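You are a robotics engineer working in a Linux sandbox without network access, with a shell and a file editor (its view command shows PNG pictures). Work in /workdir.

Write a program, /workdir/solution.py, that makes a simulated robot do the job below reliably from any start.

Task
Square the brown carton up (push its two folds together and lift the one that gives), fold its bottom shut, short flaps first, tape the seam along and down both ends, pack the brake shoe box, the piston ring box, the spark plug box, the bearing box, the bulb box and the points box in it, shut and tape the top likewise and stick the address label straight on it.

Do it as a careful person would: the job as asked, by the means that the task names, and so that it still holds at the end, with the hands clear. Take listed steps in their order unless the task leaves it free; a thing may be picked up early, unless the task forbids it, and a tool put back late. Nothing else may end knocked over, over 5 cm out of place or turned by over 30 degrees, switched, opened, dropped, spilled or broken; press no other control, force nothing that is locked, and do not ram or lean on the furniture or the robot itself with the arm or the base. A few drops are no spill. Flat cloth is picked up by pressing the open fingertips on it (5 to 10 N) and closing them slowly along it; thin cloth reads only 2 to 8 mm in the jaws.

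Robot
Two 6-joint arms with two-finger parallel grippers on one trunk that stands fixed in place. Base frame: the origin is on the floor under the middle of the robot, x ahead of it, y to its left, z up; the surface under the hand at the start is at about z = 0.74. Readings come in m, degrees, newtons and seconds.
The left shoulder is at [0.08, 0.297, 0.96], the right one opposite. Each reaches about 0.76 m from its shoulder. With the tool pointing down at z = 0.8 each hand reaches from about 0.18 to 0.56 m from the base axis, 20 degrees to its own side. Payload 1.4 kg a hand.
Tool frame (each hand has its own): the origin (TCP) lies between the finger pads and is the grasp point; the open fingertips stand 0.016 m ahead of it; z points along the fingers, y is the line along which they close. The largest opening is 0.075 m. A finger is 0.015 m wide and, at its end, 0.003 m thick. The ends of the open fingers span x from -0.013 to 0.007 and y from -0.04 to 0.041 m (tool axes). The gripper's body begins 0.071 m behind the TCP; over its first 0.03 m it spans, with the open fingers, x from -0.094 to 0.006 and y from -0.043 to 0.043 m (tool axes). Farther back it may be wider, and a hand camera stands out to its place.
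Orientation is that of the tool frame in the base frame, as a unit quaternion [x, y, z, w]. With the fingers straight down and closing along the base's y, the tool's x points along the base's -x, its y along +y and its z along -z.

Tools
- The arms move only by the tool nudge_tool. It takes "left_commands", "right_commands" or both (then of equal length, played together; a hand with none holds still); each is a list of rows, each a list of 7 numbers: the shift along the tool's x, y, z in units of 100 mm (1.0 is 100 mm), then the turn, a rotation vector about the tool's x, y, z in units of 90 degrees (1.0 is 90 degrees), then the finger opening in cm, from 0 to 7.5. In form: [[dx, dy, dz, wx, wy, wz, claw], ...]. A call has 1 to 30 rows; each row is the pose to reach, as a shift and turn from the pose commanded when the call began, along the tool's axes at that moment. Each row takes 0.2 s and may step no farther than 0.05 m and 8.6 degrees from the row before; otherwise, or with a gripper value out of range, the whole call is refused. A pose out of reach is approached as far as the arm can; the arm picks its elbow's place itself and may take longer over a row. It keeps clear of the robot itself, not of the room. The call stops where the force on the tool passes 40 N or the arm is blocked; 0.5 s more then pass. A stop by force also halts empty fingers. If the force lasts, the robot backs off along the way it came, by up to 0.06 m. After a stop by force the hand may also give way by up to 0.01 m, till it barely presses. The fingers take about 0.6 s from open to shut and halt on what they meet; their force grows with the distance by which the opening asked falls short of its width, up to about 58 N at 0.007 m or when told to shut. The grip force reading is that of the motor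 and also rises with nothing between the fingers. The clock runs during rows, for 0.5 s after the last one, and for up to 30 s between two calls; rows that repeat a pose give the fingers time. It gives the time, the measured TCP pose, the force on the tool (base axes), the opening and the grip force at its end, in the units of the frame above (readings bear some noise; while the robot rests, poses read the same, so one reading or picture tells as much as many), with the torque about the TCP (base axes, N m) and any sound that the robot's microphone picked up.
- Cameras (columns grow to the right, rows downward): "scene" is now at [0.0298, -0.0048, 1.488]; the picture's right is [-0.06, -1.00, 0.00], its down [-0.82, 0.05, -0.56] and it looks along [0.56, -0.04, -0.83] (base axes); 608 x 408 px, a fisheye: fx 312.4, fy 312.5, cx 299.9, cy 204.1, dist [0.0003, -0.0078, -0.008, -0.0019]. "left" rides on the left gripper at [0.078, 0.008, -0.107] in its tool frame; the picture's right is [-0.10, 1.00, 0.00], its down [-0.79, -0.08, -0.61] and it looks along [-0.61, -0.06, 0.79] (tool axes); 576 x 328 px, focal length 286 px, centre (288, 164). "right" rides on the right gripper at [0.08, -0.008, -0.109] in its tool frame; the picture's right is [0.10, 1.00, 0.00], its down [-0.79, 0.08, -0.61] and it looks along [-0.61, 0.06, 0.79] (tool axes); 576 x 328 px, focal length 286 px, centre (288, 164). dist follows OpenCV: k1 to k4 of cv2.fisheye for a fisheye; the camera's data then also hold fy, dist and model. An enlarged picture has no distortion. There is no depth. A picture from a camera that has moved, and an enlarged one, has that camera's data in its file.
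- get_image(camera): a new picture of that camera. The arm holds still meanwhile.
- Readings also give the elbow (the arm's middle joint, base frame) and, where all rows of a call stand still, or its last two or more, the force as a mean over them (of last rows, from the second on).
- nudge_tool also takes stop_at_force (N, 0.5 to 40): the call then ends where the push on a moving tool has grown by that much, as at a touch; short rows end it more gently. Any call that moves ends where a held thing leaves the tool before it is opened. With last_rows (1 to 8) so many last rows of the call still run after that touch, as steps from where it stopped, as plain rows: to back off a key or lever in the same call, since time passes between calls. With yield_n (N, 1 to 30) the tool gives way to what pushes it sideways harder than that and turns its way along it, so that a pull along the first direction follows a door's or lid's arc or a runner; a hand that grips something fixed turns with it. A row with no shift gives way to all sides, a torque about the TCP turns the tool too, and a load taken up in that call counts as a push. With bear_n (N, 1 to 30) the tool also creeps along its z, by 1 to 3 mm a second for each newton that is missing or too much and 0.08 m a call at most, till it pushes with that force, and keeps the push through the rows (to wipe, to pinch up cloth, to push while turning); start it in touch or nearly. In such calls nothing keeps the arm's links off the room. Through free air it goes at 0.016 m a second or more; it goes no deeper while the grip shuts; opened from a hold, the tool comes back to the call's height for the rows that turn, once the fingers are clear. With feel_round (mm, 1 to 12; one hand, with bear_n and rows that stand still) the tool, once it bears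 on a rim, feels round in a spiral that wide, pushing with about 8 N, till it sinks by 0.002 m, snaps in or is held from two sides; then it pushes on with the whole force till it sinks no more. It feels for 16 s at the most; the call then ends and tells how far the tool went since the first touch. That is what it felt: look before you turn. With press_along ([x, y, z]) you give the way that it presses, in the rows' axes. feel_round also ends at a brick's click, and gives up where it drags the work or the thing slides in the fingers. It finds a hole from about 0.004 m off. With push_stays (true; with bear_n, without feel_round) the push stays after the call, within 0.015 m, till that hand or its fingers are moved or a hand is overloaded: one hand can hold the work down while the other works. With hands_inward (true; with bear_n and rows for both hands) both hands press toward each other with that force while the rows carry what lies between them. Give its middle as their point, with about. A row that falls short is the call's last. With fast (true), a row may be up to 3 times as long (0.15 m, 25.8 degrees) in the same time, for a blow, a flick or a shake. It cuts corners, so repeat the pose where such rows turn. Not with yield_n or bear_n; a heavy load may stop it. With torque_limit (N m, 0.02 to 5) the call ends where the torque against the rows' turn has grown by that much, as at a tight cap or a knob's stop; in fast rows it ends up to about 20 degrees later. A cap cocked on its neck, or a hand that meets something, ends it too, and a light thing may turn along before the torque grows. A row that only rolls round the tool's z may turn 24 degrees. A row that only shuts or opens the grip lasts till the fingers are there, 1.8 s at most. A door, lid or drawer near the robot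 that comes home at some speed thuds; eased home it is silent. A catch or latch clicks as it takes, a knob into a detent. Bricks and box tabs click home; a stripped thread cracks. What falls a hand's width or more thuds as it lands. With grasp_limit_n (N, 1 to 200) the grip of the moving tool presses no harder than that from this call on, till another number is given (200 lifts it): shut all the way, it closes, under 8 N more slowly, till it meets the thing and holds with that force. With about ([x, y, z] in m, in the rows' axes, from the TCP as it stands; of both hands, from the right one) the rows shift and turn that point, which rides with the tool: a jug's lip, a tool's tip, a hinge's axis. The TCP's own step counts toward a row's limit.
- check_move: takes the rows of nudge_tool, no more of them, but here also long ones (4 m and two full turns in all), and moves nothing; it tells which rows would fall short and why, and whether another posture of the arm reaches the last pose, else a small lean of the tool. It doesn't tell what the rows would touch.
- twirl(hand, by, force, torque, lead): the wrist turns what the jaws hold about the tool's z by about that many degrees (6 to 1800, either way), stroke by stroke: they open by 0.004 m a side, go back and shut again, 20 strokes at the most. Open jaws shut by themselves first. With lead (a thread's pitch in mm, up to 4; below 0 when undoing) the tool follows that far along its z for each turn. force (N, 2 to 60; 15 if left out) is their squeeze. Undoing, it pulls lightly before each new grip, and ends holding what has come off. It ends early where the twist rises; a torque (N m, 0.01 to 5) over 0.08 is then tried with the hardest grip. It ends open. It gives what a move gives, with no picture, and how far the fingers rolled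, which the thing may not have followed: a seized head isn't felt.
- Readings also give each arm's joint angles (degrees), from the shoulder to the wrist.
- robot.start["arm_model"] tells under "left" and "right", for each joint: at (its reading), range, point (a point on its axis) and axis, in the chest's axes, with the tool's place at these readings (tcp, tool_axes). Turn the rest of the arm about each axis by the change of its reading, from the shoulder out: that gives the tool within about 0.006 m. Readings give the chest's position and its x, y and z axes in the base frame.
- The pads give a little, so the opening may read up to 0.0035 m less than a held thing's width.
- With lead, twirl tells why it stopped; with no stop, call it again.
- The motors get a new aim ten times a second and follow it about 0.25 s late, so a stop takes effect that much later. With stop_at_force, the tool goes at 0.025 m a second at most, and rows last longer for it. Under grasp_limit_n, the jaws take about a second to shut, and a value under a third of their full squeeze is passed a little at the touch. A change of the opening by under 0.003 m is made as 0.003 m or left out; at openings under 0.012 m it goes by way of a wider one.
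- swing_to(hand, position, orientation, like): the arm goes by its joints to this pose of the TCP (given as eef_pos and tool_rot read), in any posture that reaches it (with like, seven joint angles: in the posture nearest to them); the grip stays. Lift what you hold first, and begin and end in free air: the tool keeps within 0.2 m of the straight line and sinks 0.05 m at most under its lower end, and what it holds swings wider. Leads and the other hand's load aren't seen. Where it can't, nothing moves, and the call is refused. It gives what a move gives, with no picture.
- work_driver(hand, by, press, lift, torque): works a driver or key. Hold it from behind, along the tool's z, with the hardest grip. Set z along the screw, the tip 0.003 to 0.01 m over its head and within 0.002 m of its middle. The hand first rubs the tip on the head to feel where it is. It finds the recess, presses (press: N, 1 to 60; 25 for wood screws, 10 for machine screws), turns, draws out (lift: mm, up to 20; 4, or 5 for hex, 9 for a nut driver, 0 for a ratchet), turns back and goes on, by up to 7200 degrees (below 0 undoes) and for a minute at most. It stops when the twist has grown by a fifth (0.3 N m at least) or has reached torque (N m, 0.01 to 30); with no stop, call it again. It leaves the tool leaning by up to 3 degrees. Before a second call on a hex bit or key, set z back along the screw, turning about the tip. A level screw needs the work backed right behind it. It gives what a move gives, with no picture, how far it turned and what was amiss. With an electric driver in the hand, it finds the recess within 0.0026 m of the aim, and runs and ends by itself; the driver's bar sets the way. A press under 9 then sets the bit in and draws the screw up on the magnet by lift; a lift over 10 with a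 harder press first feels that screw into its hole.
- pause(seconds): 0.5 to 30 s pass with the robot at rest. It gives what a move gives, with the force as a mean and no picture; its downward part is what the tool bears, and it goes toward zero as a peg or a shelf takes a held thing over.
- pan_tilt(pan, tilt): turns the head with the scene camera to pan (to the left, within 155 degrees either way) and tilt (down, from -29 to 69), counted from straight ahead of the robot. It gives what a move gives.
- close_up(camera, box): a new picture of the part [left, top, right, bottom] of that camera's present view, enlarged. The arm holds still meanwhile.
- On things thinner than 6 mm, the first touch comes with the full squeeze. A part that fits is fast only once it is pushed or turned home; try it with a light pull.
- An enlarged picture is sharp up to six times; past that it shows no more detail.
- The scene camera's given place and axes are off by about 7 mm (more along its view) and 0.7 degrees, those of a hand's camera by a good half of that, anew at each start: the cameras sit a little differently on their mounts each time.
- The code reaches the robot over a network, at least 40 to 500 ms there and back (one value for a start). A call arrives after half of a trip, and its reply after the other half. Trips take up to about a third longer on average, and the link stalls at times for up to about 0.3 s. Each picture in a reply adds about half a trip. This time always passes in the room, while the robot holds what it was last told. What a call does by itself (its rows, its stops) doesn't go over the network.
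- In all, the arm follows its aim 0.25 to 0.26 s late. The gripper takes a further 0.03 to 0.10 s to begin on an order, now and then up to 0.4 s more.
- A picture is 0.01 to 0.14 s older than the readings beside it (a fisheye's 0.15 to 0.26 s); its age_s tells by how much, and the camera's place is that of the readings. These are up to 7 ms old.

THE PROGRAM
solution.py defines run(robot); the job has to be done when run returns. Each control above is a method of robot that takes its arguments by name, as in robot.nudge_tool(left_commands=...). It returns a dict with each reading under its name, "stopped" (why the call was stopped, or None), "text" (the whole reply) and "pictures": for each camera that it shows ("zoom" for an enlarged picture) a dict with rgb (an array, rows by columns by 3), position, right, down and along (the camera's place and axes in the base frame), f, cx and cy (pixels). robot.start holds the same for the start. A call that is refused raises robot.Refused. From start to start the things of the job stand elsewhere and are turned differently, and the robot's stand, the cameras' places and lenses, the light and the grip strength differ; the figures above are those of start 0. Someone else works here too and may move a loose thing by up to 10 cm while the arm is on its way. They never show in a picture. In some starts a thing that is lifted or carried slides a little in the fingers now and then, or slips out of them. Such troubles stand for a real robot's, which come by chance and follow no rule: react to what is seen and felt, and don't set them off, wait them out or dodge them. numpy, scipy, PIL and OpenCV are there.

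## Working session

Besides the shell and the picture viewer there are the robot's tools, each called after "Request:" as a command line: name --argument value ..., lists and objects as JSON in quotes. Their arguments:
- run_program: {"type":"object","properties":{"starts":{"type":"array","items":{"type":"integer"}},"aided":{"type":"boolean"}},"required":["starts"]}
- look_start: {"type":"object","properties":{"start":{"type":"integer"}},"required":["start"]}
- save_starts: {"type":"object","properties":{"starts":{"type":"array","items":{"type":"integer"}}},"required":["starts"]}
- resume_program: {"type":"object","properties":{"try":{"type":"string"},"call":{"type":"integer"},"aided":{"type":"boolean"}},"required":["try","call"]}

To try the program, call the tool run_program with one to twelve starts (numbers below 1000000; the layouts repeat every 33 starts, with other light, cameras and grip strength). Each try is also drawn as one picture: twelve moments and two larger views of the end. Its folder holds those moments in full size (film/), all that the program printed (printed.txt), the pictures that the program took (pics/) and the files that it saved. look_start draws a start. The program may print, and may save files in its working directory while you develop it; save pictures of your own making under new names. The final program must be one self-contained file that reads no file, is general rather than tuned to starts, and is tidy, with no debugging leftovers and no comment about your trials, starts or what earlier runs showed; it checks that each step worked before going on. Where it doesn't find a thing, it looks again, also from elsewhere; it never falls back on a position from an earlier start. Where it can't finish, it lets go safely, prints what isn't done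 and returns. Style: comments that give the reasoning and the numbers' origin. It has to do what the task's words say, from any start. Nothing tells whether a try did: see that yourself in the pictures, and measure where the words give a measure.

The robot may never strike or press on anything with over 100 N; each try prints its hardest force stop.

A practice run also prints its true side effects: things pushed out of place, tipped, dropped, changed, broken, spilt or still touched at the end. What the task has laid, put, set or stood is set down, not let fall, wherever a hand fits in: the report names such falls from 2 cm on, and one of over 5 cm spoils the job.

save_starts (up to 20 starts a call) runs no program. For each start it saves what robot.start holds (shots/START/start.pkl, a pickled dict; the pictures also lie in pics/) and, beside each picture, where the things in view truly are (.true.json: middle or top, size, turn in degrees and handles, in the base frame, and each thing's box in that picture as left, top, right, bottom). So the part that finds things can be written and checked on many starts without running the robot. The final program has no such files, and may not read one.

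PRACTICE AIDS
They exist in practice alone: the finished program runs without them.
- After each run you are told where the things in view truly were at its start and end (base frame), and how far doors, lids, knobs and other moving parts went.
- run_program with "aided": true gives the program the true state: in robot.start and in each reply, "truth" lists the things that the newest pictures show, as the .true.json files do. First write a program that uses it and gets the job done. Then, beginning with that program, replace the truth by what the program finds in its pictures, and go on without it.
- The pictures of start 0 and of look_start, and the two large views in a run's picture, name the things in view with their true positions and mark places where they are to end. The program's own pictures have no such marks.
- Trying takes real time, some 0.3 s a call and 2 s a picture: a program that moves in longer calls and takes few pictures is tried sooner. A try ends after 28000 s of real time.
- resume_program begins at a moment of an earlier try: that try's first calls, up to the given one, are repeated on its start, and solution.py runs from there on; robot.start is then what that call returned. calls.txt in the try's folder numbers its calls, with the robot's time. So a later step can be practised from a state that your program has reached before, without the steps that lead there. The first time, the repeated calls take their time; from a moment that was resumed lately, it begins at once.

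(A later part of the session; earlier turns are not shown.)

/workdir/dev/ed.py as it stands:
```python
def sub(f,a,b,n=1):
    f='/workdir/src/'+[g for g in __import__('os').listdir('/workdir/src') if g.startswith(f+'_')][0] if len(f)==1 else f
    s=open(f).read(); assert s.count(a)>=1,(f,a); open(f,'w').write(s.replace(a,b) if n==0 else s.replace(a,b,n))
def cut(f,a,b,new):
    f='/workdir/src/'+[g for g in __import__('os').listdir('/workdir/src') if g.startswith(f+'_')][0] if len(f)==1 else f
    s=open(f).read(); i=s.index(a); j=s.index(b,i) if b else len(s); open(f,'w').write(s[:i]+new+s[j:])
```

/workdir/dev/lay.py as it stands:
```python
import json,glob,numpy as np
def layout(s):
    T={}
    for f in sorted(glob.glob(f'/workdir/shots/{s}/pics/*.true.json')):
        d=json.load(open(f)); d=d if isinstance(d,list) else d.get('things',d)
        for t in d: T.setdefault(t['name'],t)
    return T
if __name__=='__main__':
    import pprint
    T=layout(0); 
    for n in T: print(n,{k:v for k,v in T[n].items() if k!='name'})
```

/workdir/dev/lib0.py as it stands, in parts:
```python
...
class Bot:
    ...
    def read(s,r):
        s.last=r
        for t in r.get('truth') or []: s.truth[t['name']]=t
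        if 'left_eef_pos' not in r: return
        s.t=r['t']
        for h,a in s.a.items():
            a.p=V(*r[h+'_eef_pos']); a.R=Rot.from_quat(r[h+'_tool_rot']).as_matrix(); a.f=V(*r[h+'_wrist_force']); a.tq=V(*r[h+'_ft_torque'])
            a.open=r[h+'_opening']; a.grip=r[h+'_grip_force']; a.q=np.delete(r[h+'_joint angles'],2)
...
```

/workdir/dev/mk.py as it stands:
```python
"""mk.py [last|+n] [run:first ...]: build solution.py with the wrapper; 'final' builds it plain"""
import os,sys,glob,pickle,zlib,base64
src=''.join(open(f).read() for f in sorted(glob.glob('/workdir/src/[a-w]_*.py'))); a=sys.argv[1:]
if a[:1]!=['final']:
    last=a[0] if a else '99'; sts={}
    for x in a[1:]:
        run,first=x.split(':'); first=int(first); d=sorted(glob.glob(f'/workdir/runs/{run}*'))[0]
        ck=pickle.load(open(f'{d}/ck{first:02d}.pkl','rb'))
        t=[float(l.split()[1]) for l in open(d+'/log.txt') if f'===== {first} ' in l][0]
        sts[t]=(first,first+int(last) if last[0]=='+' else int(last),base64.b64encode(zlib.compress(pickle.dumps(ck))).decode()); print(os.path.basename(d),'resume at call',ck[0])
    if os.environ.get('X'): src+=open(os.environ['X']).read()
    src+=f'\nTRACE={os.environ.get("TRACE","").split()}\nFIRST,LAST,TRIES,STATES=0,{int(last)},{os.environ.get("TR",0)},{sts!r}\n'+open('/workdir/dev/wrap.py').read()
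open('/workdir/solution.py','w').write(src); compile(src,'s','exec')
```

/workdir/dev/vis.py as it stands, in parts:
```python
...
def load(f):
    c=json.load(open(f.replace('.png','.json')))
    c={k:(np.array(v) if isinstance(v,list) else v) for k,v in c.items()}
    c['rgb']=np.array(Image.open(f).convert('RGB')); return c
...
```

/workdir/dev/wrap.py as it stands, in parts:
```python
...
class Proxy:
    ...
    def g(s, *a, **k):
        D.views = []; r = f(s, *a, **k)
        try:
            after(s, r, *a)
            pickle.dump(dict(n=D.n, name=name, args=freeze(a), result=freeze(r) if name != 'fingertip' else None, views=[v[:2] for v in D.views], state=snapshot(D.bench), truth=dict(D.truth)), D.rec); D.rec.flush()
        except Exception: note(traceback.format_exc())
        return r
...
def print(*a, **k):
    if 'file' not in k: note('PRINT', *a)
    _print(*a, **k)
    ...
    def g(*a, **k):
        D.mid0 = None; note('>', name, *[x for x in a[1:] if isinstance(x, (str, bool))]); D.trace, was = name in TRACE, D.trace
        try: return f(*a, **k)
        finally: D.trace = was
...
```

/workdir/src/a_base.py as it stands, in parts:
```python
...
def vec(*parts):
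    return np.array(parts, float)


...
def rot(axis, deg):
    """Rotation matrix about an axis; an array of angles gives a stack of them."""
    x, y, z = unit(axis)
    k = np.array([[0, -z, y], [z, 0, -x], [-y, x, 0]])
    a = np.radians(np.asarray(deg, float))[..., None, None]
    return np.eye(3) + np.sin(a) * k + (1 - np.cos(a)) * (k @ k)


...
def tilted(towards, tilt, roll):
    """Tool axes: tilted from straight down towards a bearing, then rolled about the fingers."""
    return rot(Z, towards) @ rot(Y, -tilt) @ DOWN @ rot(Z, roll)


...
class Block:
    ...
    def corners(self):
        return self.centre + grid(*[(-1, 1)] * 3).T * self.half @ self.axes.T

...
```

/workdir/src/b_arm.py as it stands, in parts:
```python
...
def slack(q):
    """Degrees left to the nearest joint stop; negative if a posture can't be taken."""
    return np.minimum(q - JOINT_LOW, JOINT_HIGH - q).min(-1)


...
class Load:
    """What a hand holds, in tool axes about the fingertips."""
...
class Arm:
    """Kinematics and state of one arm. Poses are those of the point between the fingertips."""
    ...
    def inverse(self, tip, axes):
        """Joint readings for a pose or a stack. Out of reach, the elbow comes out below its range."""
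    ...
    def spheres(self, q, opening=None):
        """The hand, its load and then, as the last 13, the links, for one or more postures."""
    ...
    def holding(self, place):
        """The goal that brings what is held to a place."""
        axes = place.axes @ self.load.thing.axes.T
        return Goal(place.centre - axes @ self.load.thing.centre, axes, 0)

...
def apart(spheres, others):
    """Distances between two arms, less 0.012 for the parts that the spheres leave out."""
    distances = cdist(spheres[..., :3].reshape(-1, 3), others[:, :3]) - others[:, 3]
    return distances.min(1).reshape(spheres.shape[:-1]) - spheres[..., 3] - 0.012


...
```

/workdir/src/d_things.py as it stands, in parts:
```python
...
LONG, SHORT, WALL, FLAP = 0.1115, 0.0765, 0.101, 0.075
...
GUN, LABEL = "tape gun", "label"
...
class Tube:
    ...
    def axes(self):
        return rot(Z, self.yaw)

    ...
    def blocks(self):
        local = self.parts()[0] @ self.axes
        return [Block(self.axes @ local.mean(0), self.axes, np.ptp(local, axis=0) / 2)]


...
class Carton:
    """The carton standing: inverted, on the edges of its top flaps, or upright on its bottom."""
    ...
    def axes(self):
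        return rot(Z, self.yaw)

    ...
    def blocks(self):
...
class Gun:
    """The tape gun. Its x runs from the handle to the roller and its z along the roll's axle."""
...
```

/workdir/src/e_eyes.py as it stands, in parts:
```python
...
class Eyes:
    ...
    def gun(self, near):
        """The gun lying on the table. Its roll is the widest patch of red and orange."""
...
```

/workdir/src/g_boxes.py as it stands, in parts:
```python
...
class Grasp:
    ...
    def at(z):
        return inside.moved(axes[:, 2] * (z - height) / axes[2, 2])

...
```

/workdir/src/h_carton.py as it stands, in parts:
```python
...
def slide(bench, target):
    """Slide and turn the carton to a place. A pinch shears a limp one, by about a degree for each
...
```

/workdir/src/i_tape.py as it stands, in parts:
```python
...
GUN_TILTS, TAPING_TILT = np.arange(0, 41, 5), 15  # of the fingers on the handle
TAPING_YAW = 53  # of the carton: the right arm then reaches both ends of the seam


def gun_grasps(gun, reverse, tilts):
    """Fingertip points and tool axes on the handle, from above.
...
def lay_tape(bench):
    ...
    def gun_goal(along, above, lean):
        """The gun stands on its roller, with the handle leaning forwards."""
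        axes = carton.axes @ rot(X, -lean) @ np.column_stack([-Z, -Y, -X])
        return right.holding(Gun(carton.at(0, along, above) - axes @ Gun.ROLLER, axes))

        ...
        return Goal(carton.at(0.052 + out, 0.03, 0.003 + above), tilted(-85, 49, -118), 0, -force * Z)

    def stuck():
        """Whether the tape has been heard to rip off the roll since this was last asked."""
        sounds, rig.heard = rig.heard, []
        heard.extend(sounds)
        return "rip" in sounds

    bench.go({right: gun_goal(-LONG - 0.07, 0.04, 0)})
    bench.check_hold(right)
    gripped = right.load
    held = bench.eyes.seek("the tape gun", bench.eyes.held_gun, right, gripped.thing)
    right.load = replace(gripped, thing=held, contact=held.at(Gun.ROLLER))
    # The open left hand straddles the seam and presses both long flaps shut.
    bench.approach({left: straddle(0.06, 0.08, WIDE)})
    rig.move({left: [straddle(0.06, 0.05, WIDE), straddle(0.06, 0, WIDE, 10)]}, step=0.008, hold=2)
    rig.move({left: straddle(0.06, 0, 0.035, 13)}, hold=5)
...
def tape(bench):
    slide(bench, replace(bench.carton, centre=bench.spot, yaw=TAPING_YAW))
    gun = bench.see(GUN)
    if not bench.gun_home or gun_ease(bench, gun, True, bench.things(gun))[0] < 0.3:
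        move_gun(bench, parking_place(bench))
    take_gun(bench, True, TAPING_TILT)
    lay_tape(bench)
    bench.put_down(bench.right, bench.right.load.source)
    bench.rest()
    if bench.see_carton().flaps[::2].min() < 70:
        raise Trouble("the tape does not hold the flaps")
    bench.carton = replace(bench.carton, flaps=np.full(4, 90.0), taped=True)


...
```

```bash
cd /workdir/dev && cat dry.py | head -120; cat /workdir/src/j_label.py
```

```text
exec(open('base.py').read())
from lay import layout
import traceback
STIFFNESS=STIFFNESS*1e6
def quat(R): return Rotation.from_matrix(R).as_quat()
class Robot:
    class Refused(Exception): pass
    def __init__(s):
        s.P={'left':(vec(.2994,.2535,.9553),DOWN,.075),'right':(vec(.272,-.022,.956),DOWN,.075)}; s.t=0; s.calls=0; s.pics=0; s.start=s.reply(); s.hook=None
    def reply(s):
        r=dict(stopped=None,text='heard: rip',t=s.t)
        for h,(p,R,o) in s.P.items(): r[h+'_eef_pos']=p; r[h+'_tool_rot']=quat(R); r[h+'_opening']=o
        return r
    def pause(s,seconds): s.t+=seconds; return s.reply()
    def nudge_tool(s,left_commands=None,right_commands=None,**k):
        C={h:np.array(c) for h,c in(('left',left_commands),('right',right_commands)) if c}; P0=dict(s.P); s.calls+=1
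        for i in range(len(next(iter(C.values())))):
            for h,c in C.items():
                p,R,_=P0[h]; n=(p+R@c[i,:3]*.1,R@turned(c[i,3:6]*90),c[i,6]/100)
                assert norm(n[0]-s.P[h][0])<.05 and norm(turn_between(n[1],s.P[h][1]))<8.6,(h,i,norm(n[0]-s.P[h][0]))
                s.P[h]=n[:2]+(max(n[2],W.get(h,0)),)
            s.t+=.2; s.hook(C)
        s.t+=.7; return s.reply()
W={}; LASTN=[0]
class FakeEyes:
    def __init__(s,rig): s.head={'position':vec(.03,0,1.488)}; s.edge,s.wall=EDGE,WALLY; s.card=lying((EDGE+.6,WALLY+.55),0,vec(.1,.2,.17))
    def seek(s,what,f,*a): robot.pics+=1; return f(*a)
    def balance(s): return True
    def room(s): return True
    def carton(s,g,o=()): return g[0] if bench.carton else TUBE
    def gun(s,near): return bench.items.get(GUN,GUN0)
    def held_gun(s,a,h): return h
    def label(s,near,h,size=0):
        held=bench.right.load and bench.right.load.name==LABEL
        if held: s.taken=True
        taken=getattr(s,'taken',False)
        if h==LABEL_HEIGHT: return None if taken else LABEL0
        return Block(label_spot(bench.carton,0,0),rot(Z,bench.carton.yaw+90),LABEL_HALF) if taken and not held else None
    def boxes(s,names,c): return {n:BX[n] for n in names}
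    def box(s,n,g,c): robot.pics+=1; return g
    def clutter(s,k): return [lying((EDGE+.22,WALLY+1.08+.1),0,vec(.18,.1,.025))]
    def fingertip(s,arm):
        robot.pics+=1
        class V:
            def remount(s,m): pass
            def project(s,t): return vec(0,0)
            def scale(s,t): return 1
        return V(),vec(0,0)
Eyes=FakeEyes
_lift,_lg,_sv,_cal,_pd,_tb,_tu=Bench.lift,Bench.let_go,Arm.solve,calibrate,Bench.put_down,take_box,turn_box
def lift(b,arm,load,f): LASTN[0]=load.name; W[arm.name]=load.width-.002; _lift(b,arm,load,f)
def let_go(b,arm,o): W.pop(arm.name,0); _lg(b,arm,o)
def put_down(b,arm,t): NOTE.append('>%.2f,%.2f'%tuple(t.centre[:2])); _pd(b,arm,t)
Bench.lift,Bench.let_go,Bench.put_down=lift,let_go,put_down
def calibrate(b):
    if not os.environ.get('C'): return
    _cal(b)
    for a in b.arms: a.calibrate(np.zeros(6),np.zeros(3))
def take_box(b,arm,name,g): NOTE.append('%s:%s(%d,%d%s)'%(arm.name[0],name[:3],g.tilt,g.inset*1e3,',l%d,s%d'%(g.lean,g.skew) if g.lean or g.skew else '')); _tb(b,arm,name,g)
def turn_box(b,name):
    r=_tu(b,name); NOTE.append(('TURN ' if r else 'STUCK ')+name[:3]); return r
_tt=touch_table
def touch_table(b,a,x):
    r=_tt(b,a,x)
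    if not r: NOTE.append('notouch')
    return r
def solve(s,tip,axes):
    q=_sv(s,tip,axes); t,a=s.chain(q)[:2]; l=norm(turn_between(a,axes))
    if l>M.get('lean',(2,))[0]: M['lean']=(round(l),s.name,tip.round(2).tolist(),'miss %.0f'%(norm(t-tip)*1e3))
    return q
Arm.solve=solve
def hook(C):
    S={}
    for a in bench.arms:
        p,R,o=robot.P[a.name]; S[a]=a.spheres(a.inverse(p+R[:,2]*.016,R),round(o,3))
    G={'arms':apart(S[bench.left],S[bench.right]).min()}
    for a in bench.arms:
        if a.name in C:
            for n,t in [('wall',bench.fixtures[0])]+list(zip(('card','clutter'),bench.fixtures[1:]))+[('feeder',bench.feeder)]*bool(bench.feeder)+[(n[:3] if n!=GUN else 'gun',b) for n,t in bench.items.items() for b in t.blocks() if not(a.load and a.load.name==n or W.get(a.name) and n==LASTN[0])]:
                G[a.name[0]+n]=min(G.get(a.name[0]+n,9),t.gap(S[a]).min())
    for n,g in G.items():
        if g<M.get(n,.004 if n!='arms' else .01): M[n]=round(g,3)
STANDS=json.load(open('stands.json'))
quiet=os.environ.get('Q'); last=int(os.environ.get('N',99))
for st in map(int,sys.argv[1:]):
    T=layout(st); EDGE,WALLY=STANDS[str(st)]; t=T.get('brown carton')
    if t: TUBE=Tube(vec(*t['centre'][:2],0),t['yaw']+90,0)
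    else: TUBE=Tube(vec(EDGE+.18,WALLY+.56,0),0,0)
    t=T.get('red tape gun',dict(centre=[EDGE+.212,WALLY+.225],yaw=5)); GUN0=Gun(vec(*t['centre'][:2],Gun.HEIGHT),rot(Z,t['yaw']))
    t=T.get('address label',dict(centre=[EDGE+.29,WALLY+.1,.815],yaw=-90)); LABEL0=Block(vec(*t['centre']),rot(Z,t['yaw']+90),LABEL_HALF)
    BX={n:lying(T[n]['centre'],T[n]['yaw'],BOXES[n][1]/2) for n in BOXES}
    robot=Robot(); robot.hook=hook; bench=Bench(robot); W.clear(); print('== start',st,EDGE,WALLY)
    for k,(what,step) in enumerate(STEPS[:last]):
        if os.environ.get('B') and k>1:
            if k!=9: continue
            bench.carton=packing_place(bench)
        M={}; NOTE=[]; t0=time.time()
        try: step(bench)
        except Trouble as e: print('  ',what,'TROUBLE',e,NOTE); break
        if step in(make_room,pack): M={k:v for k,v in M.items() if k=='lean' or v<-.001}
        if step is not make_room: M={k:v for k,v in M.items() if not (step in(tape,return_gun) and k=='rgun' and v>-.006)}
        if not quiet or M or NOTE: print('  ',what,'t=%d calls=%d pics=%d cpu %.0f'%(robot.t,robot.calls,robot.pics,time.time()-t0) if not quiet else '',{k:(v if k=='lean' else float(v)) for k,v in M.items()},*NOTE)
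# ------------------------------------------------------------------------------------------ label

LABEL_INSET = 0.04  # from the label's middle to the fingertips, on its free end
LABEL_YAW = 105  # of the carton, so that the right hand can hold the label along the seam


def label_spot(carton, along, above):
    """A point over the half of the top that is to bear the label, the one nearer the right arm."""
    return carton.at(-0.028, along, above)


def take_label(bench):
    """Pinch the end that overhangs the feeder and draw the label off."""
    rig, arm, eyes = bench.rig, bench.right, bench.eyes
    slide(bench, replace(bench.carton, centre=bench.spot, yaw=LABEL_YAW))
    label = bench.label = eyes.seek("the label", eyes.label, bench.label.centre, LABEL_HEIGHT)
    inwards = label.axes[:, 0]
    tip = label.centre - LABEL_INSET * inwards
    # The jaws are above and below it, the fingers dipping by 30 degrees and swung aside for reach.
    swings = np.arange(-45, 11, 5.0)
    axes = label.axes @ rot(Y, 30) @ rot(Z, swings) @ frame(X, Z)
    ease = np.min([bench.ease(arm, tip + by, axes, bench.things(bench.feeder), 0.03) for by in
                   (0, -0.05 * inwards, 0.12 * Z - 0.1 * inwards)], 0)
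    grasp = Goal(tip, axes[np.argmax(np.minimum(ease, 2) - 0.02 * abs(swings))], 0.022)
    bench.go({arm: grasp.moved(0.06 * Z - 0.05 * inwards, jaws=0.03)})
    rig.move({arm: grasp.moved(-0.045 * inwards, jaws=0.03)}, step=0.015)
    rig.settle(arm)
    for back in (0, 0.006, 0.012):
        for _ in range(2):
            rig.move({arm: grasp.moved(-back * inwards)}, step=0.008, hold=1)
            arm.correct()
        rig.grip(arm, 0, 20)
        if arm.opening < 0.003:  # or else the jaws have the feeder's lip as well
            break
        rig.grip(arm, grasp.jaws)
    else:
        rig.move({arm: grasp.moved(-0.05 * inwards)}, step=0.008)
        raise Trouble("the label can't be taken without its feeder")
    arm.load = Load(LABEL, Block(0.03 * Z, grasp.axes.T @ label.axes, vec(0.055, 0.04, 0.03)))
    rig.move({arm: arm.aim.moved(0.12 * Z - 0.1 * inwards)}, step=0.008)
    bench.rest(arm)
    if eyes.label(label.centre, LABEL_HEIGHT):
        arm.load = None
        raise Trouble("the label has stayed on its feeder")


def on_label(carton, along, above, force=0):
    return Goal(label_spot(carton, along, above), tilted(-45, 45, -60), 0, -force * Z)


def lay_label(bench):
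    """Lay the label on the top, its long side along the seam; the left hand pins it there."""
    rig, left, right, carton = bench.rig, bench.left, bench.right, bench.see_carton()
    axes = rot(Z, carton.yaw - 90) @ right.load.thing.axes.T

    def lay(along, above):
        return Goal(label_spot(carton, along, above), axes)

    bench.approach({right: lay(0.025, 0.095)})
    # The free end droops and touches first; the hand comes down along the arc of the paper.
    rig.move({right: [lay(0.025, 0.07), lay(0.035, 0.05), lay(0.045, 0.025), lay(0.05, 0.01)]},
             step=0.008, hold=1)
    right.load = None
    try:
        bench.go({left: on_label(carton, -0.035, 0.05)})
        rig.move({left: [on_label(carton, -0.035, 0.003, force) for force in (0, 5)]},
                 step=0.01, hold=2)
    finally:
        bench.let_go(right, 0.01)
    rig.move({right: lay(0.085, 0.014)}, step=0.005)
    rig.move({right: lay(0.15, 0.05)}, step=0.012)
    bench.rest(right)
    rig.move({left: [on_label(carton, -0.035, above) for above in (0.003, 0.06)]}, step=0.01)
    bench.rest()


def stick_label(bench):
    """Take the label, lay it and press it on, going on from wherever an earlier go has left off."""
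    rig, left, eyes = bench.rig, bench.left, bench.eyes
    if not bench.right.load and not eyes.label(bench.see_carton().centre, bench.carton.top + CARD):
        take_label(bench)
    if bench.right.load:
        lay_label(bench)
    carton = bench.see_carton()
    label = eyes.seek("the label", eyes.label, carton.centre, carton.top + CARD)
    middle = (label.centre - carton.centre) @ carton.axes[:, 1]
    bench.approach({left: on_label(carton, middle, 0.05)})
    for along in middle + vec(0, 0.04, -0.04):  # spot by spot; wiping would drag the label along
        stages = ((0.02, 0), (0.003, 0), (0.003, 6))
        rig.move({left: [on_label(carton, along, *stage) for stage in stages]}, step=0.01, hold=2)
        rig.move({left: [on_label(carton, along, *stage) for stage in stages[1::-1]]}, step=0.01)
    rig.move({left: left.aim.moved(0.04 * Z)})
    bench.rest()
    label = eyes.seek("the label", eyes.label, carton.centre, carton.top + CARD)
    if abs(wrap(yaw_of(label) - carton.yaw, 90)) > 8:
        print("The label is not straight.")
```

```bash
cd /workdir/dev && cat > /tmp/s.py <<'E'
exec(open('base.py').read())
from lay import layout
ST=json.load(open('stands.json'))
R=Arm('right');L=Arm('left'); gun=Gun(vec(.3,-.3,Gun.HEIGHT),rot(Z,-80)); (tip,),(axes,)=gun_grasps(gun,True,[15])
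held=Gun((gun.origin-tip)@axes,axes.T@gun.axes); R.load=Load(GUN,held,gun,0,0,held.at(Gun.ROLLER))
def rq(c,p):
    al,ab,lean=p
    a=c.axes@rot(X,-lean)@np.column_stack([-Z,-Y,-X]); g=R.holding(Gun(c.at(0,al,ab)-a@Gun.ROLLER,a)); return R.inverse(g.tip,g.axes)
late=((.09,.014,43),(.126,-.01,46),(.126,-.05,54),(.19,-.04,36),(.25,-.02,17))
early=((-.18,.04,0),(-.15,-.04,-3),(-.14,-.05,-11))
for st in range(33):
    T=layout(st); E,Wy=ST[str(st)]
    t=T.get('red tape gun',dict(centre=[E+.212,Wy+.225],yaw=5)); G=Gun(vec(*t['centre'][:2],Gun.HEIGHT),rot(Z,t['yaw']))
    bg=max(b.corners()[:,1].max() for b in G.blocks())
    x,y=np.clip(.41,E+.105,E+.19),max(.03,bg+.16)
    o=[]
    for yaw in (55,60,65,70):
        c=Carton(vec(x,y,0),yaw,0); ls=L.spheres(L.inverse(c.at(.052,.03,.003),tilted(-85,49,-118)),0)
        c2=Carton(vec(x,y,0),yaw,1); ls2=L.spheres(L.inverse(c2.at(.052,.03,.003),tilted(-85,49,-118)),0)
        o.append((*[round(min(slack(rq(cc,p)) for cc in (c,c2))) for p in early],round(1e3*min(apart(l,R.spheres(rq(cc,p),.025)).min() for p in late for cc,l in((c,ls),(c2,ls2))))))
    if y>.035 or x>.43: print(st,round(x,3),round(y,3),*o)
E
python /tmp/s.py
```

```text
Traceback (most recent call last):
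  File "/tmp/s.py", line 2, in <module>
    from lay import layout
ModuleNotFoundError: No module named 'lay'
```

```bash
cd /workdir/dev && PYTHONPATH=. python /tmp/s.py
```

```text
Traceback (most recent call last):
  File "/tmp/s.py", line 1, in <module>
    exec(open('base.py').read())
    ~~~~^^^^^^^^^^^^^^^^^^^^^^^^
  File "<string>", line 3, in <module>
  File "SRC", line 13, in <module>
    t=T.get('red tape gun',dict(centre=[E+.212,Wy+.225],yaw=5)); G=Gun(vec(*t['centre'][:2],Gun.HEIGHT),rot(Z,t['yaw']))
    ^^^^^^
ModuleNotFoundError: No module named 'cv2'
```

```bash
cd /workdir/dev && echo $PYTHONPATH; cp /tmp/s.py s_.py; python s_.py
```

```text
2 0.448 0.03 (19, 44, 40, -11) (-14, 40, 35, 16) (-41, 29, 19, 30) (-69, 12, -18, 40)
4 0.448 0.03 (19, 44, 40, -11) (-14, 40, 35, 16) (-41, 29, 19, 30) (-69, 12, -18, 40)
7 0.448 0.03 (19, 44, 40, -11) (-14, 40, 35, 16) (-41, 29, 19, 30) (-69, 12, -18, 40)
15 0.383 0.041 (46, 47, 42, -17) (39, 43, 38, 10) (27, 38, 34, 30) (11, 35, 31, 40)
17 0.448 0.03 (19, 44, 40, -11) (-14, 40, 35, 16) (-41, 29, 19, 30) (-69, 12, -18, 40)
```

```bash
cd /workdir/dev && python - <<'E'
exec(open('/workdir/dev/ed.py').read())
sub('i','''TAPING_YAW = 53  # of the carton: the right arm then reaches both ends of the seam
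''','')
sub('i','''    slide(bench, replace(bench.carton, centre=bench.spot, yaw=TAPING_YAW))
''','''    # At this yaw the right arm reaches the seam's far end, and the gun passes the left shoulder.
    yaw = np.interp(bench.spot[0], (0.41, 0.45), (63, 59))
    slide(bench, replace(bench.carton, centre=bench.spot, yaw=yaw))
''')
sub('i','gun_goal(-LONG - 0.07, 0.04, 0)','gun_goal(-LONG - 0.05, 0.035, 0)')
E
Q=1 python dry.py 2 5 7 10 12 15 23 2>&1 | cut -c1-260; python mk.py
```

```text
== start 2 0.343 -0.533
   making room  {'lpis': -0.007} l:bul(-2,35) >0.41,0.38 l:spa(-2,40) >0.40,0.45 l:bea(18,22) >0.49,0.41 l:pis(56,14,l0,s-10) >0.58,0.41
   squaring the carton  {'lean': (4, 'right', [0.47, 0.1, 0.84], 'miss 0')}
   standing it on its top  {'lean': (2, 'right', [0.49, -0.12, 0.89], 'miss 0')}
   folding the long bottom flaps  {'arms': 0.005}
   taping the bottom  {'arms': -0.004} >0.43,-0.35 >0.43,-0.35
   packing the boxes  {'lean': (13, 'left', [0.39, 0.1, 0.96], 'miss 0'), 'lpoi': -0.012} l:bul(10,20) l:spa(20,22) l:poi(38,14) >0.40,0.38 l:poi(20,18) l:bra(52,40,l-7,s-20) >0.40,0.32 l:bra(10,26) l:bea(0,20) l:pis(-5,20)
   folding the long top flaps  {'arms': 0.005}
   taping the top  {'arms': -0.005} >0.43,-0.35
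   sticking on the label  {'rfeeder': -0.036, 'lean': (23, 'right', [0.31, -0.04, 0.89], 'miss 0'), 'arms': 0.006}
   putting the tape gun back  {} >0.59,-0.30
== start 5 0.293 -0.583
   making room  {'lpis': -0.008} l:bul(-2,35) >0.36,0.30 l:pis(46,14) >0.47,0.30 l:pis(-2,22) >0.45,0.43
   folding the long bottom flaps  {'arms': 0.005}
   taping the bottom  {} >0.38,-0.33 >0.38,-0.33
   packing the boxes  {'lean': (12, 'left', [0.36, 0.1, 0.97], 'miss 0'), 'lspa': -0.01} l:bul(10,20) l:poi(30,18) l:spa(2,14) >0.44,0.33 l:spa(20,22) l:bra(30,40,l-7,s0) >0.45,0.32 l:bra(10,26) l:bea(0,20) l:pis(0,20)
   folding the long top flaps  {'arms': 0.005}
   taping the top  {} >0.38,-0.33
   sticking on the label  {'rgun': 0.004, 'rfeeder': -0.037, 'lean': (15, 'right', [0.27, -0.04, 0.89], 'miss 0')}
   putting the tape gun back  {} >0.54,-0.35
== start 7 0.343 -0.583
   making room  {'lpoi': -0.012} l:pis(-2,22) >0.38,0.38 l:spa(-2,40) >0.40,0.29 l:poi(46,14) >0.55,0.33
   standing it on its top  {'lean': (2, 'right', [0.49, -0.12, 0.89], 'miss 0')}
   folding the long bottom flaps  {'arms': 0.005}
   taping the bottom  {'arms': -0.004} >0.43,-0.35 >0.43,-0.35
   packing the boxes  {'lean': (13, 'left', [0.39, 0.1, 0.96], 'miss 0')} l:spa(20,22) l:bul(10,20) l:poi(20,18) l:bra(38,40) >0.44,0.29 l:bra(10,26) l:bea(0,20) l:pis(0,20)
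   folding the long top flaps  {'arms': 0.005}
   taping the top  {'arms': -0.005} >0.43,-0.35
   sticking on the label  {'rfeeder': -0.036, 'lean': (8, 'right', [0.31, -0.04, 0.89], 'miss 0')}
   putting the tape gun back  {} >0.59,-0.35
== start 10 0.293 -0.483
   making room  {} l:bra(-2,40) >0.41,0.43 l:poi(2,22) >0.51,0.44 l:pis(-2,22) >0.35,0.52
   squaring the carton  {'lean': (3, 'left', [0.44, 0.36, 0.79], 'miss 0'), 'lbra': -0.001}
   folding the long bottom flaps  {'arms': 0.005}
   taping the bottom  {} >0.45,-0.26 >0.45,-0.26
   packing the boxes  {'lean': (11, 'left', [0.36, 0.1, 0.96], 'miss 0'), 'lspa': -0.011} l:bra(10,26) l:bul(10,20) l:poi(20,18) TURN spa l:spa(42,40) >0.42,0.38 l:spa(20,22) l:bea(34,22) >0.42,0.38 l:bea(0,20) l:pis(0,20)
   folding the long top flaps  {'arms': 0.005}
   taping the top  {} >0.45,-0.26
   sticking on the label  {'rfeeder': -0.036, 'lean': (6, 'right', [0.27, -0.04, 0.89], 'miss 0')}
   putting the tape gun back  {} >0.54,-0.25
== start 12 0.293 -0.533
   making room  {'lpoi': -0.012} l:pis(-2,22) >0.39,0.41 l:bul(-2,35) >0.47,0.45 l:spa(-2,40) >0.50,0.38 l:bea(-2,22) >0.33,0.35 l:poi(46,14) >0.35,0.47
   folding the long bottom flaps  {'arms': 0.005}
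   taping the bottom  {} >0.38,-0.33 >0.38,-0.33
   packing the boxes  {'lean': (11, 'left', [0.36, 0.1, 0.96], 'miss 0'), 'lbra': -0.014} l:poi(20,18) l:bul(10,20) l:spa(20,22) TURN bra l:bra(42,40) >0.45,0.32 l:bra(10,26) l:bea(0,20) l:pis(0,20)
   folding the long top flaps  {'arms': 0.005}
   taping the top  {} >0.38,-0.33
   sticking on the label  {'rgun': 0.004, 'rfeeder': -0.036, 'lean': (9, 'right', [0.28, -0.03, 0.89], 'miss 0')}
   putting the tape gun back  {} >0.54,-0.30
== start 15 0.193 -0.433
   making room  {} l:bul(-2,35) >0.35,0.57 l:poi(-2,22) >0.23,0.44 l:pis(14,22) >0.59,0.36 l:bra(14,40) >0.58,0.47
   squaring the carton  {'lean': (10, 'left', [0.41, 0.43, 0.79], 'miss 0')}
   folding the long bottom flaps  {'arms': 0.005}
   taping the bottom  {} >0.39,-0.27 >0.39,-0.27
   packing the boxes  {'lean': (9, 'left', [0.36, 0.1, 0.95], 'miss 0')} l:poi(0,18) l:bul(10,20) l:spa(20,22) l:bra(10,26) l:bea(0,20) l:pis(20,20)
   folding the long top flaps  {'arms': 0.005}
   taping the top  {} >0.39,-0.27
   sticking on the label  {'rfeeder': -0.036, 'lean': (10, 'right', [0.25, -0.02, 0.89], 'miss 0')}
   putting the tape gun back  {} >0.48,-0.18
== start 23 0.243 -0.633
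   making room  {'lpoi': -0.012} l:bra(-2,40) >0.45,0.36 l:poi(22,14) >0.49,0.30 l:pis(30,28) >0.57,0.38 r:bea(38,22) >0.28,0.28
   folding the long bottom flaps  {'arms': 0.005}
   taping the bottom  {} >0.33,-0.44 >0.33,-0.44
   packing the boxes  {'lean': (11, 'left', [0.36, 0.1, 0.96], 'miss 0')} l:spa(20,22) l:bra(10,26) l:poi(20,18) l:bul(-2,35,l-16,s0) >0.42,0.38 l:bul(10,20) l:bea(0,20) l:pis(0,20)
   folding the long top flaps  {'arms': 0.005}
   taping the top  {} >0.33,-0.44
   sticking on the label  {'rfeeder': -0.036, 'lean': (12, 'right', [0.27, -0.04, 0.89], 'miss 0')}
   putting the tape gun back  {} >0.49,-0.40
```

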